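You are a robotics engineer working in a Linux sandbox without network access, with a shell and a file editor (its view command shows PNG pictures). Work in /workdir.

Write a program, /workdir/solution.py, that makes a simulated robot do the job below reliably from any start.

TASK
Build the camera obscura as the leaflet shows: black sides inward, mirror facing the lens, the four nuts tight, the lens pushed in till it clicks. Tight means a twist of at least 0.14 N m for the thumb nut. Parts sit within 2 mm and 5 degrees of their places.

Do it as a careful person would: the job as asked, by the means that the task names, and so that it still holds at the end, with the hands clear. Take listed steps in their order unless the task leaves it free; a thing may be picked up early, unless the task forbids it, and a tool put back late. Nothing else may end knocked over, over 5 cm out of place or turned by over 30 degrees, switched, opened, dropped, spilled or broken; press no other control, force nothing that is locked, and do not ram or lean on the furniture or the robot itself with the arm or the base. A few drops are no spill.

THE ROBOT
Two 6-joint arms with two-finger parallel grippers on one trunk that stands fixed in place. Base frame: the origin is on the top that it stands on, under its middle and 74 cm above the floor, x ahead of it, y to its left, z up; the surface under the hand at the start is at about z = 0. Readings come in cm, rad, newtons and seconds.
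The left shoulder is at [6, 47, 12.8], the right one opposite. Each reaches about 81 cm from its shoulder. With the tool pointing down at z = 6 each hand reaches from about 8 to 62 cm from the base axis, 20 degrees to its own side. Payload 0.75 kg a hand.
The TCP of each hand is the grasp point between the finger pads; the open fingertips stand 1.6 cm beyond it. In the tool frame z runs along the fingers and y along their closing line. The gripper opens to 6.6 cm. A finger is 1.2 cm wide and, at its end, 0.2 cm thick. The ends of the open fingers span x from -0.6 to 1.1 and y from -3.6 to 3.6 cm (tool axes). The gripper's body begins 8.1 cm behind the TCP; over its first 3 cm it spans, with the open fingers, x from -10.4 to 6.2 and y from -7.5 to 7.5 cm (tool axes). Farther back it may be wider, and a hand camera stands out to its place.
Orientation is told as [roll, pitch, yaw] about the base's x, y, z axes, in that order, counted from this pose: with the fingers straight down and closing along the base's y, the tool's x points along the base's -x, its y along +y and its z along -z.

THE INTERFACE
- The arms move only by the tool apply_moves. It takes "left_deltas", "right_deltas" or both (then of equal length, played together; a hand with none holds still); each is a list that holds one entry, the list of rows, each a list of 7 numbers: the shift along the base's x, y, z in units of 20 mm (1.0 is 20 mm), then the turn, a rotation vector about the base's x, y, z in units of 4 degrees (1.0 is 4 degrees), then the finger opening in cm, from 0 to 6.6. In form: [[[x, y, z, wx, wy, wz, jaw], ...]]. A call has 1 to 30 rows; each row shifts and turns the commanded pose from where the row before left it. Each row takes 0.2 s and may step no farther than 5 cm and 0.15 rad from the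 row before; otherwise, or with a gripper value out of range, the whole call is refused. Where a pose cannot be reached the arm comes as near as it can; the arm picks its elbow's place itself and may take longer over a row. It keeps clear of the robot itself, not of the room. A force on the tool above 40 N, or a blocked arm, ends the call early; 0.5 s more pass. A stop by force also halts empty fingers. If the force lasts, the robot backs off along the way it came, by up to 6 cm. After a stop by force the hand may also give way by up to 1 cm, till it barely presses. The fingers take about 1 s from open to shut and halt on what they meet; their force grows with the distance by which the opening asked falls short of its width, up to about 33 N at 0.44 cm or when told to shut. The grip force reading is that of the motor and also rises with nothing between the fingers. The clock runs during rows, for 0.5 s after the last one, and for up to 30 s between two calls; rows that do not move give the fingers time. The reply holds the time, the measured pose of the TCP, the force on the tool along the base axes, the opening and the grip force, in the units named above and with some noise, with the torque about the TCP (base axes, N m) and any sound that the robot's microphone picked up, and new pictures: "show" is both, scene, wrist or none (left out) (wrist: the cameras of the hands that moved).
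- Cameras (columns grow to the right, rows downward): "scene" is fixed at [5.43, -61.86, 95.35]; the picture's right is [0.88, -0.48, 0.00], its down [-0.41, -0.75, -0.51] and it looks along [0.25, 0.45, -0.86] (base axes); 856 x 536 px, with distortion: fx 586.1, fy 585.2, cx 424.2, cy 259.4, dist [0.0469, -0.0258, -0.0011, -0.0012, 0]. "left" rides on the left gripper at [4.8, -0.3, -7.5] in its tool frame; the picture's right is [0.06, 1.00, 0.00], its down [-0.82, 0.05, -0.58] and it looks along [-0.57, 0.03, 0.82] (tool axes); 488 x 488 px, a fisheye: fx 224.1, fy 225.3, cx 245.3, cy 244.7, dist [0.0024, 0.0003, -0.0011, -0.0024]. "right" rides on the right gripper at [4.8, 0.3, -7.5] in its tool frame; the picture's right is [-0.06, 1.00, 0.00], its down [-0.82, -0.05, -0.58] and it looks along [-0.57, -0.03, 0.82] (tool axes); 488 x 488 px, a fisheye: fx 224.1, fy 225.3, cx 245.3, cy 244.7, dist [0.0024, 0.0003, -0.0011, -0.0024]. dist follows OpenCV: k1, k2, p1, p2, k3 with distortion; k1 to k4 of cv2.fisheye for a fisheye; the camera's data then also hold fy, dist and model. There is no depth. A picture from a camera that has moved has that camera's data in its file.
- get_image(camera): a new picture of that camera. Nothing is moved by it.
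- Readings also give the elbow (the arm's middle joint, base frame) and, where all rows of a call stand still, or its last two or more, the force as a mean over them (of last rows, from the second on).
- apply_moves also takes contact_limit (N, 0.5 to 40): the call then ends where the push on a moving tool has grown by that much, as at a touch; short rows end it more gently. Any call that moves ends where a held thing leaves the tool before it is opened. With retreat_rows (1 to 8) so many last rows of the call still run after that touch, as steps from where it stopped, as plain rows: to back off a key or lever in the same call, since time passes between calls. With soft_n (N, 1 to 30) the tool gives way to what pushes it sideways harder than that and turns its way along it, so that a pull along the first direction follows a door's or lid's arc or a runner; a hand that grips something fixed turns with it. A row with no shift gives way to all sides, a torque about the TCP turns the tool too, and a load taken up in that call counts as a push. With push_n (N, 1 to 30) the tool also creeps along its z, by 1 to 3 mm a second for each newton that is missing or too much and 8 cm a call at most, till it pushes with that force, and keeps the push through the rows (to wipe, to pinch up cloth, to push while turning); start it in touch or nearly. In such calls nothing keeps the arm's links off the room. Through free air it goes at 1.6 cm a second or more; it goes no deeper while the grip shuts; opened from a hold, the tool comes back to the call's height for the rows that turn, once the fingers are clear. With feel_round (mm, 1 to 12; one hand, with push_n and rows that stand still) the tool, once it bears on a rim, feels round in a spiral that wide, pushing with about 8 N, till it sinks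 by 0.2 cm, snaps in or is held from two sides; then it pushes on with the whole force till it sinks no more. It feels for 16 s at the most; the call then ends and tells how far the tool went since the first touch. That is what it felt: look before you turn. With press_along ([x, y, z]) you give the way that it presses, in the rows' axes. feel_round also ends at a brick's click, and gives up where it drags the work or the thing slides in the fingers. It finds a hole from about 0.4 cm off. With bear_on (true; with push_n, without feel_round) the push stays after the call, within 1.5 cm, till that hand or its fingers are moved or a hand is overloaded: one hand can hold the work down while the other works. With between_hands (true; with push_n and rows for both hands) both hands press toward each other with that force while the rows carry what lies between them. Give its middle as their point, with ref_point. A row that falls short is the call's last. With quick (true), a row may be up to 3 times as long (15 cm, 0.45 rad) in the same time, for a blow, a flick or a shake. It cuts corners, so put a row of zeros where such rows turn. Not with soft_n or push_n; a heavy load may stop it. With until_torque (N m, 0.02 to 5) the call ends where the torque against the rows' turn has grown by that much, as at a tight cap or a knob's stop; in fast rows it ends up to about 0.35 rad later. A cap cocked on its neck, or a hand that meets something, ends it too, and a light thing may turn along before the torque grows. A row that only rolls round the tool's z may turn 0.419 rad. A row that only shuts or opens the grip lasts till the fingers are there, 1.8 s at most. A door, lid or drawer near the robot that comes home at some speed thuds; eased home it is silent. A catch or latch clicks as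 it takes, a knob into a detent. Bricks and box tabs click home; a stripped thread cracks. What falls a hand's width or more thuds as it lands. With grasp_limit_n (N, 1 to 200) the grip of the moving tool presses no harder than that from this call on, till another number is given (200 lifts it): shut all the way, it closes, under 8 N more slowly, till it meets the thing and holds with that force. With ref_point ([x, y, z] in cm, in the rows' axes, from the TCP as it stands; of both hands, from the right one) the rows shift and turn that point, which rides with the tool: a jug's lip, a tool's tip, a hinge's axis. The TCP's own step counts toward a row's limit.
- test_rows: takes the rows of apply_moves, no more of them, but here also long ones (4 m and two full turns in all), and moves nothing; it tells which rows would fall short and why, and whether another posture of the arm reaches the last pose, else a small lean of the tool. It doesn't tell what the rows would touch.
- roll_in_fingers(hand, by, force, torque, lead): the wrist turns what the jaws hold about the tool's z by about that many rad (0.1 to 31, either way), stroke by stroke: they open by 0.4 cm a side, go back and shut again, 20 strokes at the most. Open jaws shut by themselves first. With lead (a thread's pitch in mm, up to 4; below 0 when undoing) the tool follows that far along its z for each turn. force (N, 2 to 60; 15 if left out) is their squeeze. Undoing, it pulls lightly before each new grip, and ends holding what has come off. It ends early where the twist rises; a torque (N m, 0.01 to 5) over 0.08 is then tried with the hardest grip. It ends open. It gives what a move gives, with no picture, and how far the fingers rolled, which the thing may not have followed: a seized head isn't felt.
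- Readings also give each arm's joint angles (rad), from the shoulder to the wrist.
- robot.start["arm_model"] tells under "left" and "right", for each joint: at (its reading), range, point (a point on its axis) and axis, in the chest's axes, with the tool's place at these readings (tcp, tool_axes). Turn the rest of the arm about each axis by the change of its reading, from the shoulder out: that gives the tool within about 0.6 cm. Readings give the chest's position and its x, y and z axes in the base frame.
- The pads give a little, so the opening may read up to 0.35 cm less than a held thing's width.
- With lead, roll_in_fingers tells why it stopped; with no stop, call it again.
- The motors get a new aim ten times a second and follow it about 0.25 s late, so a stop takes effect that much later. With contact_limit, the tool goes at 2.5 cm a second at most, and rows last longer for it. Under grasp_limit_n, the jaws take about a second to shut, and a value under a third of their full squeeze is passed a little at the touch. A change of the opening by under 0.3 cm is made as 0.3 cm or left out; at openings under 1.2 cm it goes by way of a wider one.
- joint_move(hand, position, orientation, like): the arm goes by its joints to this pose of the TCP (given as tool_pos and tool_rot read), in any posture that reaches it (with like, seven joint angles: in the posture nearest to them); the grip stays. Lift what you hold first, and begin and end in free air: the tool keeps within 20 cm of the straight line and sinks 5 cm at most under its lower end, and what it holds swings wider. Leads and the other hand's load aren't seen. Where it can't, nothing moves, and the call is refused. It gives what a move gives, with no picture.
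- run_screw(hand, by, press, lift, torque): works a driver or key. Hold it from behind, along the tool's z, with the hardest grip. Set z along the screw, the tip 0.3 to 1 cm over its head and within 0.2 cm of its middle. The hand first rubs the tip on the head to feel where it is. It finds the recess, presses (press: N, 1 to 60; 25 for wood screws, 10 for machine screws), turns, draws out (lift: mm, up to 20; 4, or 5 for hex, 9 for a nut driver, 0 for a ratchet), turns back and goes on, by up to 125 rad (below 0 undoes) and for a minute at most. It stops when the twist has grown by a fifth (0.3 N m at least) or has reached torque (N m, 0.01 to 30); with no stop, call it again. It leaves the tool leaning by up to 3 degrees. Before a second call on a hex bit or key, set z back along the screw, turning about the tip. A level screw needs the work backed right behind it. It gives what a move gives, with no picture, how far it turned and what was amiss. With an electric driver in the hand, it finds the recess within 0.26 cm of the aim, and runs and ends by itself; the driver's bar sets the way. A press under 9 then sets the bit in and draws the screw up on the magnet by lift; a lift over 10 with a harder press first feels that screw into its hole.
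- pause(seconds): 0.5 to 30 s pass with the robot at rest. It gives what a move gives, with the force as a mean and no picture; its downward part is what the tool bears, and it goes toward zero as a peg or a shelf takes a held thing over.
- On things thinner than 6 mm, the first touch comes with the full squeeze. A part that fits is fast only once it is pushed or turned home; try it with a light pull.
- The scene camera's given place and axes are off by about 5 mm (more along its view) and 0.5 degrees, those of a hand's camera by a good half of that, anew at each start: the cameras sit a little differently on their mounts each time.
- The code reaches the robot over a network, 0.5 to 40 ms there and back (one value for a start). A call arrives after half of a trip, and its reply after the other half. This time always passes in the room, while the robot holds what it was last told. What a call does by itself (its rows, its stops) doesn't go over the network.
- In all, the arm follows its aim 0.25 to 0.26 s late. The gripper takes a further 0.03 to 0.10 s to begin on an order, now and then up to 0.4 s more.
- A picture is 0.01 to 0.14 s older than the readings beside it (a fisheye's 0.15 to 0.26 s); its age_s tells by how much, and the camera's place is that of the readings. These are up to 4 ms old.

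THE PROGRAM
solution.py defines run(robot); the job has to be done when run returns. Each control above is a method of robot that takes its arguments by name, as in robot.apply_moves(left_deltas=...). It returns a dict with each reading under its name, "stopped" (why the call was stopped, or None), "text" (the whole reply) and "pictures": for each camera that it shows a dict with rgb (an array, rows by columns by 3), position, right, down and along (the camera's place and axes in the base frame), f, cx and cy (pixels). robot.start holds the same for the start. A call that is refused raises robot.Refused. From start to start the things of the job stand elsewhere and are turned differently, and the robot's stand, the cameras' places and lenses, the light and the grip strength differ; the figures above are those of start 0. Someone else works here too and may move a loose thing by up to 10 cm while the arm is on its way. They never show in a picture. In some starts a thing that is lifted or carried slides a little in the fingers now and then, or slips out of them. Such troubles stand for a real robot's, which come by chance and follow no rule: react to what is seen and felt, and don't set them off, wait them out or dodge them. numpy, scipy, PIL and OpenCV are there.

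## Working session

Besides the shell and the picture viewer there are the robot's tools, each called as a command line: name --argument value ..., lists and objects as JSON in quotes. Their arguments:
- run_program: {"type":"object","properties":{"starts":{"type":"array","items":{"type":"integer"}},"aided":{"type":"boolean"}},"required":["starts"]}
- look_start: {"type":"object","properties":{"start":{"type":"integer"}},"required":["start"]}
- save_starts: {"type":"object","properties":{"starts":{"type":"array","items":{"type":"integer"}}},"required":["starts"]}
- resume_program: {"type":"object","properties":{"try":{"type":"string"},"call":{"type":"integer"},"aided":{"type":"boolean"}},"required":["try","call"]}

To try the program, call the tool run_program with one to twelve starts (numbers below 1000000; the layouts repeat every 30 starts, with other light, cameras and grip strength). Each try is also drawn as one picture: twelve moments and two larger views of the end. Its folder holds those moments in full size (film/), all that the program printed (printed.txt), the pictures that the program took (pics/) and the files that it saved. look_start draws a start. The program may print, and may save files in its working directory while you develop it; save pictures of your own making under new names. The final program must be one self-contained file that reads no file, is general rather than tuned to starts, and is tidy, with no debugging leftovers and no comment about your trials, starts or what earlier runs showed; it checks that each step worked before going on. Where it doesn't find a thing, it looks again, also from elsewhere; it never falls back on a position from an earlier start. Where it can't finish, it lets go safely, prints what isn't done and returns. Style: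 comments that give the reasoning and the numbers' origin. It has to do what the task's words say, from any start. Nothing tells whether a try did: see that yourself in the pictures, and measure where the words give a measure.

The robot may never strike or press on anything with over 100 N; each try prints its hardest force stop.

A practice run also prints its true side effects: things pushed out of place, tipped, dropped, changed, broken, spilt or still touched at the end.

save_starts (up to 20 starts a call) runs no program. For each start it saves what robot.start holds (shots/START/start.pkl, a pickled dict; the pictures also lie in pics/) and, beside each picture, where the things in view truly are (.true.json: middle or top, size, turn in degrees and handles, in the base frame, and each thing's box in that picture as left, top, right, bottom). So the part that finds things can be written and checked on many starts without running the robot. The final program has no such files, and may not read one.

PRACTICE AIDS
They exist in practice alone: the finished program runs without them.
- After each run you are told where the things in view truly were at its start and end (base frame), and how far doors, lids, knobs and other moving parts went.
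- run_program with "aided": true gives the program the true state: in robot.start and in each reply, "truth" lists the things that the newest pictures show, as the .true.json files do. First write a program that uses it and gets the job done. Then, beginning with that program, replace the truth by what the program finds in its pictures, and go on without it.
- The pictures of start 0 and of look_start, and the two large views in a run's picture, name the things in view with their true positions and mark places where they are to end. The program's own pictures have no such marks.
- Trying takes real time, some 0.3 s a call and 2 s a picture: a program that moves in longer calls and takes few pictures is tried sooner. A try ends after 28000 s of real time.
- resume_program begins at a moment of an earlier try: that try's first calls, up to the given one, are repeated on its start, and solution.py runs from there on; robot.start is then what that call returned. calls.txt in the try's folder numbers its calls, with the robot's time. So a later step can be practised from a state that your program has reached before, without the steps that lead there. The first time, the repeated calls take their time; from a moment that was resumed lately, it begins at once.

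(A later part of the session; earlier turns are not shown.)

```bash
cd /workdir; ls; wc -l src/*.py; cat dev/stub_main.py; cat solution.py
```

```text
a.png
b.png
backup
dev
pics
runs
shots
solution.py
src
start0
    81 src/a_geo.py
   107 src/b_arm.py
   241 src/c_shapes.py
   221 src/d_vision.py
   253 src/e_find.py
   275 src/f_rig.py
    89 src/g_survey.py
   225 src/h_plan.py
   380 src/i_hand.py
   191 src/j_job.py
  2063 total
import os; os.environ['OPENBLAS_NUM_THREADS']='1'
import sys; sys.path.insert(0,'/workdir/dev')
from harness import *
from i_hand import *
class J(Hands,Debug): pass
@quiet
def run(robot):
    job=load('/workdir/runs/050_start24/step3.pkl',robot,J)
    job.send({job.left:[]},1,'scene'); say([x['centre'][2] for x in job.reply['truth'] if 'post' in x['name'] or 'panel' in x['name']])
    for n,step in list(enumerate(STEPS))[4:6]:
        seats=list(step)
        while seats:
            goals=job.goals(seats)
            part=min([p for p in job.parts(seats[0].name) if p not in job.built],key=lambda p:job.plan(p,p.T,goals)[0])
            arm,goal=job.take(part,goals); seat=goal.seat
            T=min(seat.frames,key=lambda F:norm(offset(job.base.T@F,goal.T)[3:]))
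            job.insert(arm,seat,T)
            job.let_go(arm,seat,T)
            part.T=job.base.T@T; job.built.append(part); seats.remove(seat)
        save(job,'step%d'%n)
import os; os.environ['OPENBLAS_NUM_THREADS']='1'
import sys; sys.path.insert(0,'/workdir/dev')
from harness import *
from i_hand import *
class J(Hands,Debug): pass
@quiet
def run(robot):
    job=load('/workdir/runs/050_start24/step3.pkl',robot,J)
    job.send({job.left:[]},1,'scene'); say([x['centre'][2] for x in job.reply['truth'] if 'post' in x['name'] or 'panel' in x['name']])
    for n,step in list(enumerate(STEPS))[4:6]:
        seats=list(step)
        while seats:
            goals=job.goals(seats)
            part=min([p for p in job.parts(seats[0].name) if p not in job.built],key=lambda p:job.plan(p,p.T,goals)[0])
            arm,goal=job.take(part,goals); seat=goal.seat
            T=min(seat.frames,key=lambda F:norm(offset(job.base.T@F,goal.T)[3:]))
            job.insert(arm,seat,T)
            job.let_go(arm,seat,T)
            part.T=job.base.T@T; job.built.append(part); seats.remove(seat)
        save(job,'step%d'%n)
```

```bash
cd /workdir; cat src/j_job.py; cat dev/harness.py 2>/dev/null || ls dev
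```

```text
from i_hand import *

# ---------------------------------------------------------------- sliding the base

# The base is too heavy to lift, but it slides when it is held by the mirror's brass frame.
BY_THE_FRAME = [pinch(WINDOW, 0, FLOOR + .06, yaw) for yaw in (0, 90, 180, 270)]
FRAME_WIDTH = 6.1


class Slider(Hands):
    """The arms reach a seat steadily only within some 50 cm of a shoulder, so the base is first slid to where they do."""

    def crowding(self, frames, tool, need):
        """What it costs that the palm comes nearer than that to the mast or the leaflet."""
        palms = frames[:, :3, :3] @ at(tool, (0, 0, -12)) + frames[:, :3, 3]
        tall = [thing for thing in self.things + self.fixed if thing.shape in (POLE, LEAFLET)]
        return sum((np.maximum(0, need - thing.shape.distance(at(inv(thing.T), palms))) / 1.5) ** 2 for thing in tall)

    def seat_costs(self, frames, seat, holds):
        """For each of these frames of the base: how awkward that seat is to fill with the best of these holds."""
        options = {}
        for (arm, grasp, cost), T in itertools.product(sorted(holds, key=lambda hold: -hold[2]), seat.frames):
            tool = T @ grasp
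            if awkwardness(np.pi, np.arccos(np.clip(-seat.out @ tool[:3, 2], -1, 1)), seat) < np.inf and lowest(Thing(PALM, tool)) > 1:
                options[arm, *at(tool, (0, 0, -HAND)).round()] = arm, tool, cost
        return np.min([np.full(len(frames), 30.)] + [
            cost + rough_costs(arm, frames, tool, seat.out * (seat.depth + 1), seat) + self.crowding(frames, tool, 12 if seat.name == "nut" else 9)
            for arm, tool, cost in options.values()], 0)

    def site_costs(self, frames):
        """For each of these frames of the base: how awkward the whole job is there."""
        total = 0
        for step in STEPS:
            name, handling = step[0].name, HANDLING[step[0].name]
            # Only panels have to go straight from their stands to their seats; all else can be put down on the way.
            relayed = [(arm, grasp, cost + RELAY + 1) for arm in self.arms for grasp, cost in handling.grasps if KINDS[name].stand is not STAND]
            if len(step) == 4:
                total += sum(self.seat_costs(frames, seat, relayed) - RELAY - 1 for seat in step)
            else:
                holds = [relayed + self.holds(part, self.starts(part, part.T), handling.opening) for part in self.parts(name)]
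                total += np.min([sum(self.seat_costs(frames, *pair) for pair in zip(step, order)) for order in itertools.permutations(holds)], 0)
        return total

    def way_to_site(self):
        """The frames through which the base slides to a better place, in steps of 1 cm or 10 degrees; none if that gains little."""
        steps, yaws = np.arange(-16., 17), yaw_of(self.base.T) + np.arange(36) * 10 * DEG
        places = self.base.T[:2, 3] + np.stack(np.meshgrid(steps, steps), -1).reshape(-1, 2)
        frames = np.array([flat(*place, yaw) for yaw in yaws for place in places])
        points = np.vstack([at(thing.T, thing.shape.skin) for thing in self.things + self.fixed if thing is not self.base])
        points = np.unique(np.round(points[(points[:, 2] < 12) & (norm(points[:, :2] - self.base.T[:2, 3]) < 36), :2] * 2) / 2, axis=0)
        room = np.concatenate([norm(np.maximum(np.abs((points - places[:, None]) @ about(2, yaw)[:2, :2]) - BASE.high[:2], 0)).min(1) for yaw in yaws])
        reach = np.min([rough_costs(arm, frames, BY_THE_FRAME[0], (0, 0, 1.2)) for arm in self.arms], 0)
        start, cells = len(places) // 2, np.arange(len(frames)).reshape(36, len(steps), len(steps))
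        free = (room >= min(1.2, room[start] - .01)) & (reach < np.inf) & (self.crowding(frames, BY_THE_FRAME[0], 9) < 1)
        toll = np.where(free, 1 + np.maximum(0, 2.5 - room), np.inf)
        pairs = [(cells, np.roll(cells, 1, 0), 1.5), (cells[:, 1:], cells[:, :-1], 1), (cells[..., 1:], cells[..., :-1], 1),
                 (cells[:, 1:, 1:], cells[:, :-1, :-1], 1.4), (cells[:, 1:, :-1], cells[:, :-1, 1:], 1.4)]
        a, b, length = np.concatenate([[a.ravel(), b.ravel(), length * (toll[a] + toll[b]).ravel() / 2] for a, b, length in pairs], 1)
        some = length < np.inf
        graph = csr_matrix((length[some], (a[some].astype(int), b[some].astype(int))), (len(frames),) * 2)
        far, before = dijkstra(graph, False, start, return_predecessors=True)
        costs = np.full(len(frames), np.inf)
        costs[far < 45] = self.site_costs(frames[far < 45]) + .25 * far[far < 45]
        way = [costs.argmin()]
        self.say("site (%.0f %.0f %.0f) %.0f -> (%.0f %.0f %.0f) %.0f far %.0f" % (*frames[start][:2, 3], yaw_of(frames[start]) / DEG, costs[start], *frames[way[0]][:2, 3], yaw_of(frames[way[0]]) / DEG, costs[way[0]], far[way[0]]))  # dev
        if costs[way[0]] > costs[start] - 3:
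            return []
        while way[0] != start:
            way.insert(0, before[way[0]])
        return list(frames[way])

    def leg(self, arm, grasp, way):
        """As many of the first steps of this way as the arm can drag the base through, and their strain."""
        steps, total, last = [], 0, None
        for T in way[:11]:
            q = arm.angles(shift(z=1.2) @ T @ grasp)
            if strain(q) == np.inf or last is not None and abs(q[5] - last[5]) > 1:
                break
            if clearance(hand_parts(T @ grasp, OPEN), [thing for thing in self.things + self.fixed if thing is not self.base], 1) < .8:
                break
            steps, total, last = steps + [T], total + strain(q), q
        return steps, total

    def see_base(self, arm, reaches):
        frames = [self.base.T @ about(2, angle * DEG) for angle in ((0,) if reaches is CLOSE else (0, 7, -7))]
        view = self.snap(arm)
        if self.best_fit([view], self.base, frames, NEARBY, reaches) < .35:
            raise Lost(self.base)

    def drag(self, way):
        """Slides the base along the first stretch of that way."""
        arm, grasp, steps, _ = min(((arm, grasp, *self.leg(arm, grasp, way)) for arm in self.arms for grasp in BY_THE_FRAME),
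                                   key=lambda choice: choice[3] / 10 - len(choice[2]))
        if len(steps) < 2:
            return False
        self.park(self.other(arm))
        arm.jaw = OPEN
        above = raised(arm.angles(self.base.T @ grasp), 11)
        self.travel(arm, above, still=1)
        self.see_base(arm, FAR_OFF)
        self.settle(arm, shift(z=3) @ self.base.T @ grasp, .15)
        self.see_base(arm, CLOSE)
        tool = self.base.T @ grasp
        self.settle(arm, shift(z=.1) @ tool, .1, PADS, 4)
        self.glide(arm, shift(z=-.25) @ tool, .2, free=False)
        self.grip(arm, 0)
        if abs(arm.gap - FRAME_WIDTH) < .25:
            # Pulling up by 1.2 cm takes about half of the base's weight off the table.
            hold, tools = inv(arm.pose()) @ self.base.T, [tool] + [shift(z=1.2) @ T @ grasp for T in steps]
            path = [arm.angles(moved(A, offset(A, B) * k / 4)) for A, B in zip(tools, tools[1:]) for k in (1, 2, 3, 4)]
            self.follow({arm: np.array(path)}, free=False)
            lead = np.zeros(6)
            for _ in range(2):  # the soft arm trails its aim by a centimetre or two
                lead = lead + offset(arm.pose(), tools[-1]) * [1, 1, 0, 0, 0, 1]
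                q = arm.angles(moved(tools[-1], lead))
                if norm(offset(arm.pose(), tools[-1])[:2]) > .3 and norm(lead[:2]) < 4 and q is not None:
                    self.send({arm: np.linspace(arm.aim, q + droop(q), 6)[1:]}, 1)
            self.tell("dragged", arm, steps[-1] @ grasp)  # dev
            T = arm.pose() @ hold
            self.base.T = flat(*(T @ shift(WINDOW, 0, FLOOR))[:2, 3], yaw_of(T)) @ shift(-WINDOW)
            q = arm.angles(self.base.T @ grasp)
            self.send({arm: np.linspace(arm.aim, q + droop(q), 4)[1:]}, 1)
        self.say("drag", arm.name[0], len(steps), "gap", arm.gap)  # dev
        self.grip(arm, OPEN)
        self.glide(arm, shift(z=4) @ self.base.T @ grasp)
        self.glide(arm, arm.pose(raised(arm.q, 7)))
        self.see_base(arm, FAR_OFF)
        return True

    def slide_base(self):
        for _ in range(8):
            try:
                way = self.way_to_site()
                if not way or not self.drag(way):
                    return
            except Lost:
                self.recover(self.base)

    def recover(self, part):
        """Finds a part again that has been moved or has fallen."""
        self.say("LOST", part.name, part.middle.round())  # dev
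        for arm in self.arms:
            arm.jaw = OPEN if arm.gap < .1 or self.room(arm, arm.q) > 3 else arm.jaw
            if arm.pose()[2, 3] < ROD_TOP + 4:
                self.withdraw(arm, arm.jaw)
        gone = [thing for thing in self.things if thing is part or thing.name == "stand" and norm(thing.T[:2, 3] - part.T[:2, 3]) < 1.5]
        self.things, self.floor = [thing for thing in self.things if thing not in gone], ROD_TOP
        self.seek(self.look_round(part.middle * [1, 1, 0], 28, (-100, -20, 60)))
        if part is self.base:
            self.base = self.parts("base")[0]
            self.built = [self.base]


# ---------------------------------------------------------------- the job


class Job(Slider):
    def fill(self, seats):
        """Gets one more part into one of these seats, and gives that seat."""
        for _ in range(10):
            try:
                part, carry = self.next_carry(seats)
                if not self.take(part, carry):
                    continue
                arm, seat = carry.arm, carry.goal.seat
                if seat is None:
                    self.set_down(arm, carry.goal)
                    self.say("relay", part.name[:4], arm.name[0], part.middle.round())  # dev
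                    continue
                T = min(seat.frames, key=lambda T: norm(offset(self.base.T @ T, carry.goal.T)[3:]))
                self.insert(arm, seat, T)
                if self.let_go(arm, seat, T):
                    part.become(KINDS[part.name], self.base.T @ T)
                    self.built.append(part)
                    return seat
            except Lost as lost:
                self.recover(lost.part)
        raise Trouble("the " + seats[0].name + " could not be fitted")

    def build(self):
        self.seek(self.find_base(), calibrate=True)
        self.built = [self.base]
        self.keep("survey")  # dev
        self.slide_base()
        for step in STEPS:
            seats = list(step)
            while seats:
                seats.remove(self.fill(seats))
            self.keep("step%d" % STEPS.index(step))  # dev
        for arm in self.arms:
            self.park(arm)
"""Development only: runs the steps, counts calls, pickles the state after each step."""
import sys,os,time,pickle,traceback,glob
sys.path.insert(0,'/workdir/src'); sys.setrecursionlimit(10000)
import numpy as np
np.set_printoptions(precision=2,suppress=True,linewidth=200)
class Counting:
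    def __init__(s,robot,n=0): s.r=robot; s.n=n; s.start=robot.start; s.Refused=robot.Refused; s.log=[]
    def __getattr__(s,k):
        f=getattr(s.r,k)
        def g(**a):
            r=f(**a); s.n+=1
            return r
        return g
def save(job,name):
    r=job.robot; d=dict(job.__dict__,robot=None,views=None,judged=None)
    pickle.dump((r.n,d),open(f'{name}.pkl','wb'))
    print(f'[{name}] call {r.n} t={job.reply["clock"]:.0f} cpu={time.process_time():.0f}',flush=True)
def load(path,robot=None,cls=None):
    n,job=pickle.load(open(path,'rb'))
    if cls: d=job if isinstance(job,dict) else job.__dict__; job=cls.__new__(cls); job.__dict__.update(d)
    if robot: job.robot=Counting(robot,n)
    import e_find
    for t in job.things+[a.load for a in job.arms if a.load]:
        if t.name in e_find.KINDS: t.shape=t.kind.shape
    return job
def start_no(): return int(os.getcwd().split('start')[-1].split('_')[0])
import copyreg,e_find
def _kind(name,n=0): return ([e_find.KINDS[name]]+e_find.TIPPED[name])[n]
copyreg.pickle(e_find.Kind,lambda k:(_kind,(k.name,([e_find.KINDS[k.name]]+e_find.TIPPED[k.name]).index(k))))
def _shape(name):
    import c_shapes; return getattr(c_shapes,name)
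_NAMES={id(v):k for k,v in vars(e_find).items() if isinstance(v,e_find.Shape)}
copyreg.pickle(e_find.Shape,lambda s:(_shape,(_NAMES[id(s)],)) if id(s) in _NAMES else (e_find.Shape,tuple(s.solids)))
class Debug:
    """mixed into the job while developing"""
    def record(s,tag,views,**more):
        d=dict(s.__dict__,robot=None,views=None,judged=None,reply=dict(s.reply,pictures=None))
        pickle.dump((d,views,more),open(f'rec_{s.robot.n:04d}_{tag}.pkl','wb'))
    def truth(s,name,near):
        t=s.reply.get('truth') or []
        t=t['things'] if isinstance(t,dict) else t
        c=[x for x in t if name.split()[-1] in x['name']]
        return min(c,key=lambda x:np.linalg.norm(np.array(x['centre'])-near)) if c else None
    def check(s,part,T,size,off):
        t=s.truth(part.name,part.middle); b=s.truth('base',s.base.middle); tz='?'
        if t: tz='%.1f t%s'%(t['centre'][2]-(T[2,3]+part.shape.middle[2]),t['tilt'])
        say(' ?%.2f'%size,(off[:3]*10).round().astype(int),(off[3:]*57.3).round().astype(int),tz)
    def keep(s,name): save(s,name)
    def say(s,*a): say(*a,'#%d'%s.robot.n)
    def tell(s,tag,arm,tool=None,point=None):
        from a_geo import offset,DEG,at,inv,frame
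        r=s.reply; m=''
        if tool is not None:
            p=arm.hold[:3,3] if arm.load else (0,0,1)
            B=s.base.T[:3,:3] if arm.load else np.eye(3)
            m='off mm %s deg %s'%(np.round((at(arm.pose(),p)-at(tool,p))@B*10,1),np.round(offset(tool,arm.pose())[3:]@B/DEG,1))
        print(f'   {s.robot.n:3d} {tag} {m} Fz {r[arm.name+"_wrist_force"][2]} gap {arm.gap}',flush=True)
    def show(s,tag,views,things,six=None):
        import dv,u,cv2
        from a_geo import DEG
        print(f'   {s.robot.n:3d} {tag}','' if six is None else 'mm %s deg %s'%(np.round(six[:3]*10,1),np.round(six[3:]/DEG,1)),flush=True)
        for view in views:
            others=[t for t in s.things+[a.load for a in s.arms] if t and t not in things]
            im=dv.overlay(view,things,others,size=390); cv2.putText(im,f'{s.robot.n} {tag}',(3,14),0,.5,(255,0,255),1)
            k=len(glob.glob('dbg_*.png')); u.save(f'dbg_{k:03d}_{s.robot.n}.png',im)

def quiet(f):
    """prints go to log.txt; only say() reaches the tool's reply"""
    def run(robot):
        import cv2; cv2.setNumThreads(1)
        out=sys.stdout; sys.stdout=open('log.txt','w',buffering=1)
        try: f(robot)
        except Exception: print(traceback.format_exc()); print(traceback.format_exc()[-260:],file=out)
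        finally:
            sys.stdout=out
            print('\n'.join(SAID)[-900:])
    return run
SAID=[]
def say(*a): t=' '.join(map(str,a)); SAID.append(t); print(t)

def load_rec(path,robot=None,cls=None):
    """job, views from a record"""
    path=glob.glob('/workdir/runs/'+path)[0]
    d,views,more=pickle.load(open(path,'rb'))
    job=cls.__new__(cls); job.__dict__.update(d); job.more=more
    n=int(path.split('rec_')[-1].split('_')[0])
    if robot: job.robot=Counting(robot,n)
    else: job.robot=type('R',(),dict(n=n))()
    return job,views
def seat_of(job,arm):
    from h_plan import STEPS; from a_geo import norm,offset
    T=arm.pose()@arm.hold
    return min(((s,F) for st in STEPS for s in st if s.name==arm.load.name for F in s.frames),key=lambda p:norm(offset(job.base.T@p[1],T)*[1,1,0,3,3,3]))
```

```bash
cd /workdir; cat src/i_hand.py
```

```text
from h_plan import *

# ---------------------------------------------------------------- watching the work

# How far things may lie off in a new picture: three shifts and three turns.
NEARBY = np.array([1, 1, .1, .001, .001, .1])  # a thing on the table
ASTRAY = np.array([.3, .3, .3, .05, .05, .05])  # a part that should be in its seat
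WATCHER = np.repeat([.3, .4 * DEG], 3)  # one hand's camera, as judged from the other hand
# How a part may have moved between the pads: aside, down, and swung about the closing line.
SLIDES = np.array([shift(aside, 0, -down) @ about(1, swing * DEG) for aside in np.arange(-.6, .61, .075)
                   for down in np.arange(-.6, 1.3, .075) for swing in np.arange(-12, 13, 1.5)])
FAR_OFF, CLOSE = (14, 10, 7, 4, 2.5, 1.5), (5, 3, 2, 1.5)  # how many pixels far edges are sought, round by round


class Watcher(Planner):
    """While one hand works, the other looks on from the side. A hand's own camera cannot tell how a part has slid in it."""

    def refit(self, views, thing, play, reaches, **options):
        """Fits a thing to these pictures, and gives how well it then agrees."""
        others = [other for other in self.things + [arm.load for arm in self.arms] if other and other not in thing.members]
        return agreement(adjust(views, {thing: play}, others, reaches, **options))

    def best_fit(self, views, thing, frames, play, reaches):
        """Fits a thing from each of these frames and keeps the best, the first if they are about as good."""
        fits = []
        for T in frames:
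            thing.put(T)
            fits.append((self.refit(views, thing, play, reaches), thing.T))
        best = np.argmax([fit + .03 * (number == 0) for number, (fit, _) in enumerate(fits)])
        thing.put(fits[best][1])
        self.show(getattr(thing, "name", "build")[:6] + " " + " ".join("%.2f" % f for f, _ in fits), views, thing.members, offset(frames[0], thing.T))  # dev
        return fits[best][0]

    def side_views(self, arm, holder, postures):
        """Postures from which this arm's camera sees the other's load when that has these postures, the best first."""
        bodies = [self.body(holder, q) for q in postures]
        skin = holder.load.shape.skin
        points = np.vstack([at(body[-1].T, skin[::len(skin) // 20 + 1]) for body in bodies])
        middle, closing, choices = points.mean(0), bodies[0][0].T[:3, 1], []
        homeward = np.arctan2(*(arm.shoulder - middle)[1::-1])
        for side, up, far, lean, roll in np.random.default_rng(0).uniform([-1.9, .3, 15, 0, -2], [1.9, .9, 30, .9, 2], (700, 5)):
            level = about(2, homeward + side + np.pi)
            sight, tool = (level @ about(1, up))[:3, 0], level @ about(1, -lean) @ about(2, roll) @ DOWN
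            if sight @ (tool @ arm.mount)[:3, 2] > .75:
                q = arm.angles(shift(*middle - far * sight - at(tool, arm.mount[:3, 3])) @ tool)
                choices.append((strain(q) + (far / 20) ** 2 + 2 * up ** 2 + 2 * (1 - abs(sight @ closing)) ** 2, q))
        seen, way = [], [part for q, body in zip(postures, bodies) for part in body + arm_parts(holder, q)]
        for cost, q in sorted(choices, key=lambda choice: choice[0]):
            hand = hand_parts(arm.pose(q), OPEN) if cost < np.inf and len(seen) < 12 else None
            if hand and clearance(hand + arm_parts(arm, q)[1:], way) > 3 and self.room(arm, q) > 2.5:
                eye = at(hand[0].T, arm.mount[:3, 3])
                blinds = self.things + [Thing(RAIL_SHAPE, hand[0].T), hand[0]] + [part for body in bodies for part in body[:2]]
                seen.append((cost + 6 * np.mean(cast(blinds, eye, unit(points - eye))[0] < norm(points - eye) - .3), q))
        return [q for _, q in sorted(seen, key=lambda choice: choice[0])]

    def look_on(self, holder, low):
        """Brings the free hand to where it sees the held part, now and in the low posture."""
        arm = self.other(holder)
        arm.jaw = OPEN
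        for q in self.side_views(arm, holder, [holder.q, low])[:3]:
            try:
                return self.travel(arm, q)
            except Trouble:
                continue
        raise Trouble("the work cannot be seen from the side")

    def see_build(self, arm, reaches):
        """Takes a picture with each hand, and finds the camera obscura as built so far in them, as this arm's readings place it."""
        self.send({one: [] for one in self.arms}, 2, "wrist")
        views = [self.view(arm), self.view(self.other(arm))]
        if arm.load:
            arm.load.T = arm.pose() @ arm.hold
        before = self.base.T  # dev
        fit = self.refit(views, Group(*self.built), NEARBY, reaches, shaky={views[1]: WATCHER})
        self.show("build %.2f" % fit, views, self.built, offset(before, self.base.T))  # dev
        self.record("build", views)  # dev
        return views, fit

    def see_load(self, views):
        """Measures whether the part has slid or swung between the pads since it was last seen. Gives how far."""
        arm = views[0].arm
        part, tool = arm.load, arm.pose()
        pads = flat(*at(tool, PADS)[:2], yaw_of(tool @ about(2, np.pi / 2)) - np.pi / 2, at(tool, PADS)[2])
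        frames = pads @ SLIDES @ (inv(pads) @ part.T)
        found = [edges for view in views for edges in [view.edges(part, self.things, 4)] if edges]
        if not found:
            return 0
        way = offset(part.T, frames[sum(edges.votes(frames) for edges in found).argmax()])
        far = norm(at(moved(part.T, way), part.shape.skin) - at(part.T, part.shape.skin)).max()
        # The pictures tell it to about 2 mm, no better than the grasp itself was known. So small changes count half.
        part.T = moved(part.T, way * (.5 + .5 * ramp(far, .2, .4)))
        arm.hold = inv(tool) @ part.T
        self.show("load %.2f" % far, views, [part], way)  # dev
        return far


# ---------------------------------------------------------------- taking and placing


SHOULDER = np.eye(6)[1]
PRESS = .5  # with its aim this far past a touch, the soft shoulder presses with 2 to 4 N
CREEP = .5  # cm, times the sine and cosine of the lean
GOLDEN = 2.4  # steps of this angle never repeat a direction


class Insertion:
    """Takes a held part through the gates of its seat.

    The arm cannot aim as finely as the seats demand. So the shoulder lets the part down onto each rim ever so
    lightly while waist and wrist stroke it to and fro, each time in a new direction, till it sinks in.
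    """

    def __init__(self, rig, arm, seat, T, attempt):
        self.rig, self.arm, self.seat, self.T = rig, arm, seat, T
        self.pose, self.aside, self.strokes = seat.gates[0].pose, np.zeros(6), 20 * attempt
        self.log = ""  # dev

    def way(self, height):
        return self.rig.base.T @ shift(*self.seat.out * height) @ self.T

    def tool(self, height):
        return self.way(height) @ twist(self.aside) @ self.pose @ inv(self.arm.hold)

    def where(self, q=None):
        """The part's height, and how far it lies off its way."""
        T = self.arm.pose(q) @ self.arm.hold @ inv(self.pose)
        height = ((inv(self.rig.base.T) @ T)[:3, 3] - self.T[:3, 3]) @ self.seat.out
        return height, untwist(inv(self.way(height)) @ T) - self.aside

    def lowered(self, q, height):
        """That posture with the shoulder turned till the part is at this height."""
        now, lower = self.where(q)[0], self.where(q + .01 * SHOULDER)[0]
        return q + .01 * SHOULDER * (height - now) / (lower - now)

    def slide(self, end):
        """Goes straight in to about that height, letting the seat guide the hand. False at a jam."""
        aim = height = self.where()[0]
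        while aim > end + .2 and height < aim + 1:
            aim = max(end, aim - 1.5)
            self.rig.glide(self.arm, self.tool(aim), .5, free=False)
            height = self.where()[0]
            self.rig.tell("   slide %.2f h %.2f" % (aim, height), self.arm, self.tool(height))  # dev
        return height < aim + 1

    def hover(self, rim, **options):
        """Brings the part just over the rim, to where the shoulder alone can let it down."""
        q = self.arm.angles(self.tool(rim))
        if q is None:
            raise Trouble("the seat is out of reach")
        for _ in range(4):
            self.rig.follow({self.arm: np.array([self.lowered(q, rim + .35)])}, **options)
            height, off = self.where()[0], self.where(self.lowered(self.arm.q, rim))[1]
            self.rig.tell("   hover h %.2f %s" % (height, (off * [10, 10, 10, 57, 57, 57]).round(1)), self.arm)  # dev
            if height > rim + .1 and norm(off * [1, 1, 1, 5, 5, 8]) < .13:
                break

    def stroke(self, ways, path):
        self.rig.stroke(self.arm, self.arm.hold, ways, path)

    def feel(self, gate, end):
        """Six growing strokes while the shoulder comes down, its aim to that height. Gives the height reached."""
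        beats, q, (height, off) = np.arange(24), self.arm.q, self.where()
        angles = (self.strokes + beats // 4) * GOLDEN
        mix = np.c_[np.cos(angles), np.sin(angles), np.sin(.7 * angles)][:, :len(gate.ways)]
        sizes = np.sin((beats + 1) * np.pi / 2) * np.linspace(.9, 1.5, len(beats))
        self.strokes += 6
        # Under the push a leaning hand gives way and creeps where its fingers point; the strokes' middle draws back as much.
        fingers, out = inv(self.arm.hold)[:3, 2], self.seat.out @ self.T[:3, :3]
        back = CREEP * (fingers @ out) * (fingers - (fingers @ out) * out) * ramp(beats, 6, 23)[:, None]
        middle = np.c_[back - np.clip(off[:3], -.3, .3), np.zeros((len(beats), 3))]
        path = np.linspace(self.lowered(q, min(end + PRESS + .2, height - .01)), self.lowered(q, end), len(beats))
        self.stroke(middle + sizes[:, None] * mix @ gate.ways, path)
        self.log += " %.2f" % self.where()[0]  # dev
        self.rig.tell("  gate %.1f feel h %.2f" % (gate.level, self.where()[0]), self.arm, self.tool(self.where()[0]))  # dev
        return self.where()[0]

    def press(self, height):
        """Takes the shoulder's aim down to that height. Gives the height reached."""
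        self.rig.follow({self.arm: np.linspace(self.arm.q, self.lowered(self.arm.q, height), 3)[1:]}, free=False)
        return self.where()[0]

    def astray(self):
        return norm(self.where()[1][:3] + self.aside[:3]) > .55

    def enter(self):
        """True once the part has passed all gates, as felt and then seen."""
        rims, misses, height = {gate: gate.level for gate in self.seat.gates}, 0, np.inf
        while open_gates := [gate for gate in rims if height > rims[gate] - .3]:
            gate, rim = open_gates[0], rims[open_gates[0]]
            self.pose = gate.pose
            if misses or height > rim + .8:
                self.hover(rim, free=gate is self.seat.gates[0])
            height = self.feel(gate, rim - PRESS)
            if rim - .3 < height < rim - .08 and not self.astray():  # the rim may be lower than thought
                height = self.feel(gate, height - PRESS)
            misses = 0 if height < rim - .3 else misses + 1
            if misses == 3 or height > gate.level + .35 or self.astray() and not misses:
                return False
            if misses:
                rims[gate] = max(height, gate.level - .15)
                self.aside = .3 * np.array([np.cos(self.strokes), np.sin(self.strokes)]) @ gate.ways[:2]
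        self.rig.see_load(self.rig.see_build(self.arm, CLOSE)[0])
        self.log += " seen %.2f" % self.where()[0]  # dev
        return self.where()[0] < self.seat.gates[-1].level - .15 and not self.astray()

    def run(self):
        """True once the part is home, or so near that it can drop there."""
        if not self.enter():
            return False
        self.pose, drop = EYE, self.seat.drop
        return self.slide(drop + .3) and self.press(drop - PRESS * (.5 if drop else 1.5)) < drop + 1


class Screwing(Insertion):
    def run(self):
        arm, gate = self.arm, self.seat.gates[0]
        self.hover(gate.level)
        self.feel(gate, gate.level - PRESS)
        self.feel(gate, gate.level - PRESS - .2)
        self.rig.see_load(self.rig.see_build(arm, CLOSE)[0])
        t = self.rig.truth("nut", arm.load.middle)
        self.rig.say("nut", self.log, "seen %.2f" % self.where()[0], t and t["centre"][2])
        self.rig.held, part = arm.load, arm.load
        for _ in range(5):
            r = self.rig.robot.roll_in_fingers(hand=arm.name, by=31, lead=.7, torque=.2)
            self.rig.reply = r
            for a in self.rig.arms: a.note(r)
            print(r["text"], flush=True)
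            text = [l for l in r["text"].split("\n") if not l.startswith(("left_", "right_", "chest", "clock", "left joints", "right joints"))]
            self.rig.say("roll h %.2f" % self.where()[0], " ".join(text)[:150])
            if r["stopped"] or "twist" in r["text"]:
                break
        arm.jaw, arm.width = round(arm.gap, 1), 0
        self.rig.relax(arm)
        return True


class LevelInsertion(Insertion):
    """For the lens, which goes in level: all joints bring it forward, and the soft wrist keeps the push light."""

    def lowered(self, q, height):
        way = self.rig.base.T[:3, :3] @ self.seat.out * (height - self.where(q)[0])
        return self.arm.angles(shift(*way) @ self.arm.pose(q))

    def stroke(self, ways, path):
        self.rig.stroke(self.arm, self.arm.hold, ways, path, (0, 2, 3, 4, 5), (.7, 1, 1, 1, 2, 2))

    def run(self):
        ok = self.enter()
        self.rig.say("enter", ok, self.log)
        if not ok:
            return False
        arm = self.arm
        for h in (.3, 0, -.5, -1, -1.5, -2, -3, -4):
            self.rig.follow({arm: np.linspace(arm.aim, arm.angles(self.tool(h)), 4)[1:]}, free=False, still=3)
            r = self.rig.reply
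            print("push", h, "h %.2f" % self.where()[0], self.where()[1] * [10, 10, 10, 57, 57, 57], "dq", (arm.aim - arm.q) * 1000, "q", arm.q, r[arm.name + "_mean force"], r[arm.name + "_wrist_torque"], flush=True)
            print(r["text"][-300:])
            self.rig.say("p", h, "h %.2f" % self.where()[0], (np.array(r[arm.name + "_mean force"]) @ self.rig.base.T[:3, :3]).round(), "click" in r["text"])
            if "click" in r["text"] or self.where()[0] < -.8:
                break
        self.rig.send({arm: np.linspace(arm.aim, arm.angles(self.tool(self.where()[0])), 5)[1:]})
        return True


class Hands(Watcher):
    def see_part(self, view, part, reaches, turns=(0,)):
        """Fits a part on the table to a close view. Gives how far it lay off; if it is gone, it is lost."""
        before, part.pivot = part.T, frame(axes=part.T[:3, :3].T)
        fit = self.best_fit([view], part, [part.T @ about(2, angle * DEG) for angle in turns], NEARBY, reaches)
        count, _, bare = Search([view], []).cover(part, view)
        print("   bare %.2f of %d" % (bare / (count + 1), count))  # dev
        if fit < .2 or bare > .5 * count + 20 and part.name not in ("screen", "mirror block"):
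            raise Lost(part)
        return offset(before, part.T)

    def take(self, part, carry):
        """True once the hand holds the part clear of its place; False if it lies otherwise than the plan had it."""
        arm, grasp, handling = carry.arm, carry.grasp, HANDLING[part.name]
        print("  take", part.name, arm.name, "cost %.1f lean %.0f" % (carry.cost, np.arccos(-grasp[2, 2]) / DEG), "relay" * (not carry.goal.seat))  # dev
        self.park(self.other(arm))
        arm.jaw, part.T = handling.opening, carry.start.T
        # Which way a post's grooves face shows well only from this near.
        turns = (0, 90, 180, 270) if part.kind is KINDS["post"] else (0,)
        back = max(6, (part.T[2, 2] > .9) * (part.shape.high[2] + 1 - at(grasp, (0, 0, TIP))[2]))
        q = arm.angles(part.T @ grasp @ shift(z=-back))
        off = self.see_part(self.look_from(arm, q), part, FAR_OFF, turns)
        if norm(off[:3]) > 1.2 or norm(off[3:]) > .3 and len(handling.twins) < 12:
            return False
        self.settle(arm, part.T @ grasp @ shift(z=-3), .2)
        self.see_part(self.snap(arm), part, CLOSE)
        self.settle(arm, part.T @ grasp, .1, PADS)
        tool = part.T @ grasp
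        self.see_part(self.snap(arm), part, CLOSE[2:])
        self.tell("at grasp", arm, tool)  # dev
        self.grip(arm, 0)
        self.tell("shut", arm, tool)  # dev
        if abs(arm.gap - handling.width + .1) > min(.3, handling.width / 3):
            self.grip(arm, handling.opening)
            raise Lost(part)
        # The fingers centre the part along their closing line; along the other two axes it lies as they met it.
        arm.load, arm.width, arm.hold = part, arm.gap, shift(*(inv(arm.pose()) @ tool)[:3, 3] * [1, 0, 1]) @ inv(grasp)
        self.things.remove(part)
        part.pivot = EYE
        self.glide(arm, shift(*carry.start.away + [0, 0, 1]) @ arm.pose(), 1)
        return True

    def set_down(self, arm, goal):
        """Puts the held part on the table."""
        part, tool = arm.load, goal.T @ inv(arm.hold)
        self.travel(arm, arm.angles(shift(z=2.5) @ tool))
        self.settle(arm, shift(z=1.2) @ tool, .2, PADS, 3)
        self.glide(arm, shift(z=-.25) @ tool, .3, free=False)
        self.release(arm, HANDLING[part.name].width + .35)
        part.become(goal.kind, flat(*offset(goal.T, part.T)[:2], 0) @ goal.T)
        self.withdraw(arm, HANDLING[part.name].opening)

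    def release(self, arm, opening):
        part, arm.load = arm.load, None
        part.T = arm.pose() @ arm.hold
        self.things.append(part)
        self.grip(arm, opening)

    def withdraw(self, arm, opening):
        """Opens the fingers and draws them back along their own line."""
        self.grip(arm, opening)
        for far in (6, 4, 2):
            if strain(arm.angles(arm.pose() @ shift(z=-far))) < np.inf:
                return self.glide(arm, arm.pose() @ shift(z=-far))

    def insert(self, arm, seat, T):
        """Brings the held part into its seat; T is its frame on the base."""
        def tool(height):
            return self.base.T @ shift(*seat.out * height) @ T @ seat.gates[0].pose @ inv(arm.hold)

        self.travel(arm, arm.angles(tool(seat.depth + 2.5)))
        self.look_on(arm, arm.angles(tool(0)))
        for attempt in range(6):
            self.see_load(self.see_build(arm, FAR_OFF)[0])
            for _ in range(3):
                self.settle(arm, tool(seat.depth + 1), .15, arm.hold[:3, 3], 3)
                if self.see_load(self.see_build(arm, CLOSE)[0]) < .3:
                    break
            insertion = {"lens": LevelInsertion, "nut": Screwing}.get(seat.name, Insertion)(self, arm, seat, T, attempt)
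            done = insertion.run()
            self.say(arm.load.name[:4], arm.name[0], "%.0f" % (np.arccos(-arm.pose()[2, 2]) / DEG), done, insertion.log, "h %.2f" % insertion.where()[0])  # dev
            if done:
                return
            self.glide(arm, tool(seat.depth + 2), .7, free=False)
        raise Trouble("the " + arm.load.name + " does not go into its seat")

    def rattle(self, arm, size):
        """Shakes the loosened fingers sideways, so that the part between them finds its way down."""
        beats, across = np.arange(1, 25)[:, None] * 2 * np.pi, arm.pose()[:3, 1]
        upright = inv(arm.pose()) @ flat(*arm.pose()[:2, 3], np.arctan2(across[1], across[0]), arm.pose()[2, 3])
        self.stroke(arm, upright, size * (np.sin(beats / 6) * X + .8 * np.sin(beats / 8) * Y))

    def see_seated(self, arm, part, seat, T):
        """How far the released part is from its place; None if it does not show there."""
        views, _ = self.see_build(arm, CLOSE)
        fit = self.best_fit(views, part, [self.base.T @ shift(*seat.out * height) @ T for height in (0, .4)], ASTRAY, CLOSE)
        self.record("seated", views)  # dev
        off = offset(T @ shift(*part.shape.middle), inv(self.base.T) @ part.T @ shift(*part.shape.middle))
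        self.check(part, T, fit, off)  # dev
        return off if fit > .15 else None

    def let_go(self, arm, seat, T):
        """Releases the part in its seat. True if it is then seen to be home."""
        part = arm.load
        self.release(arm, max(HANDLING[part.name].width + .35, arm.jaw))
        for size in (0, 1, 1.2, 1.4, 1, 1.6):
            if size:
                self.rattle(arm, size)
            off = self.see_seated(arm, part, seat, T)
            if off is None or off[:3] @ seat.out < .2 or seat.name in ("nut", "lens"):
                break
        self.withdraw(arm, HANDLING[part.name].loose)
        if off is None:
            raise Lost(part)
        return off[:3] @ seat.out < .2 or seat.name in ("nut", "lens")
```

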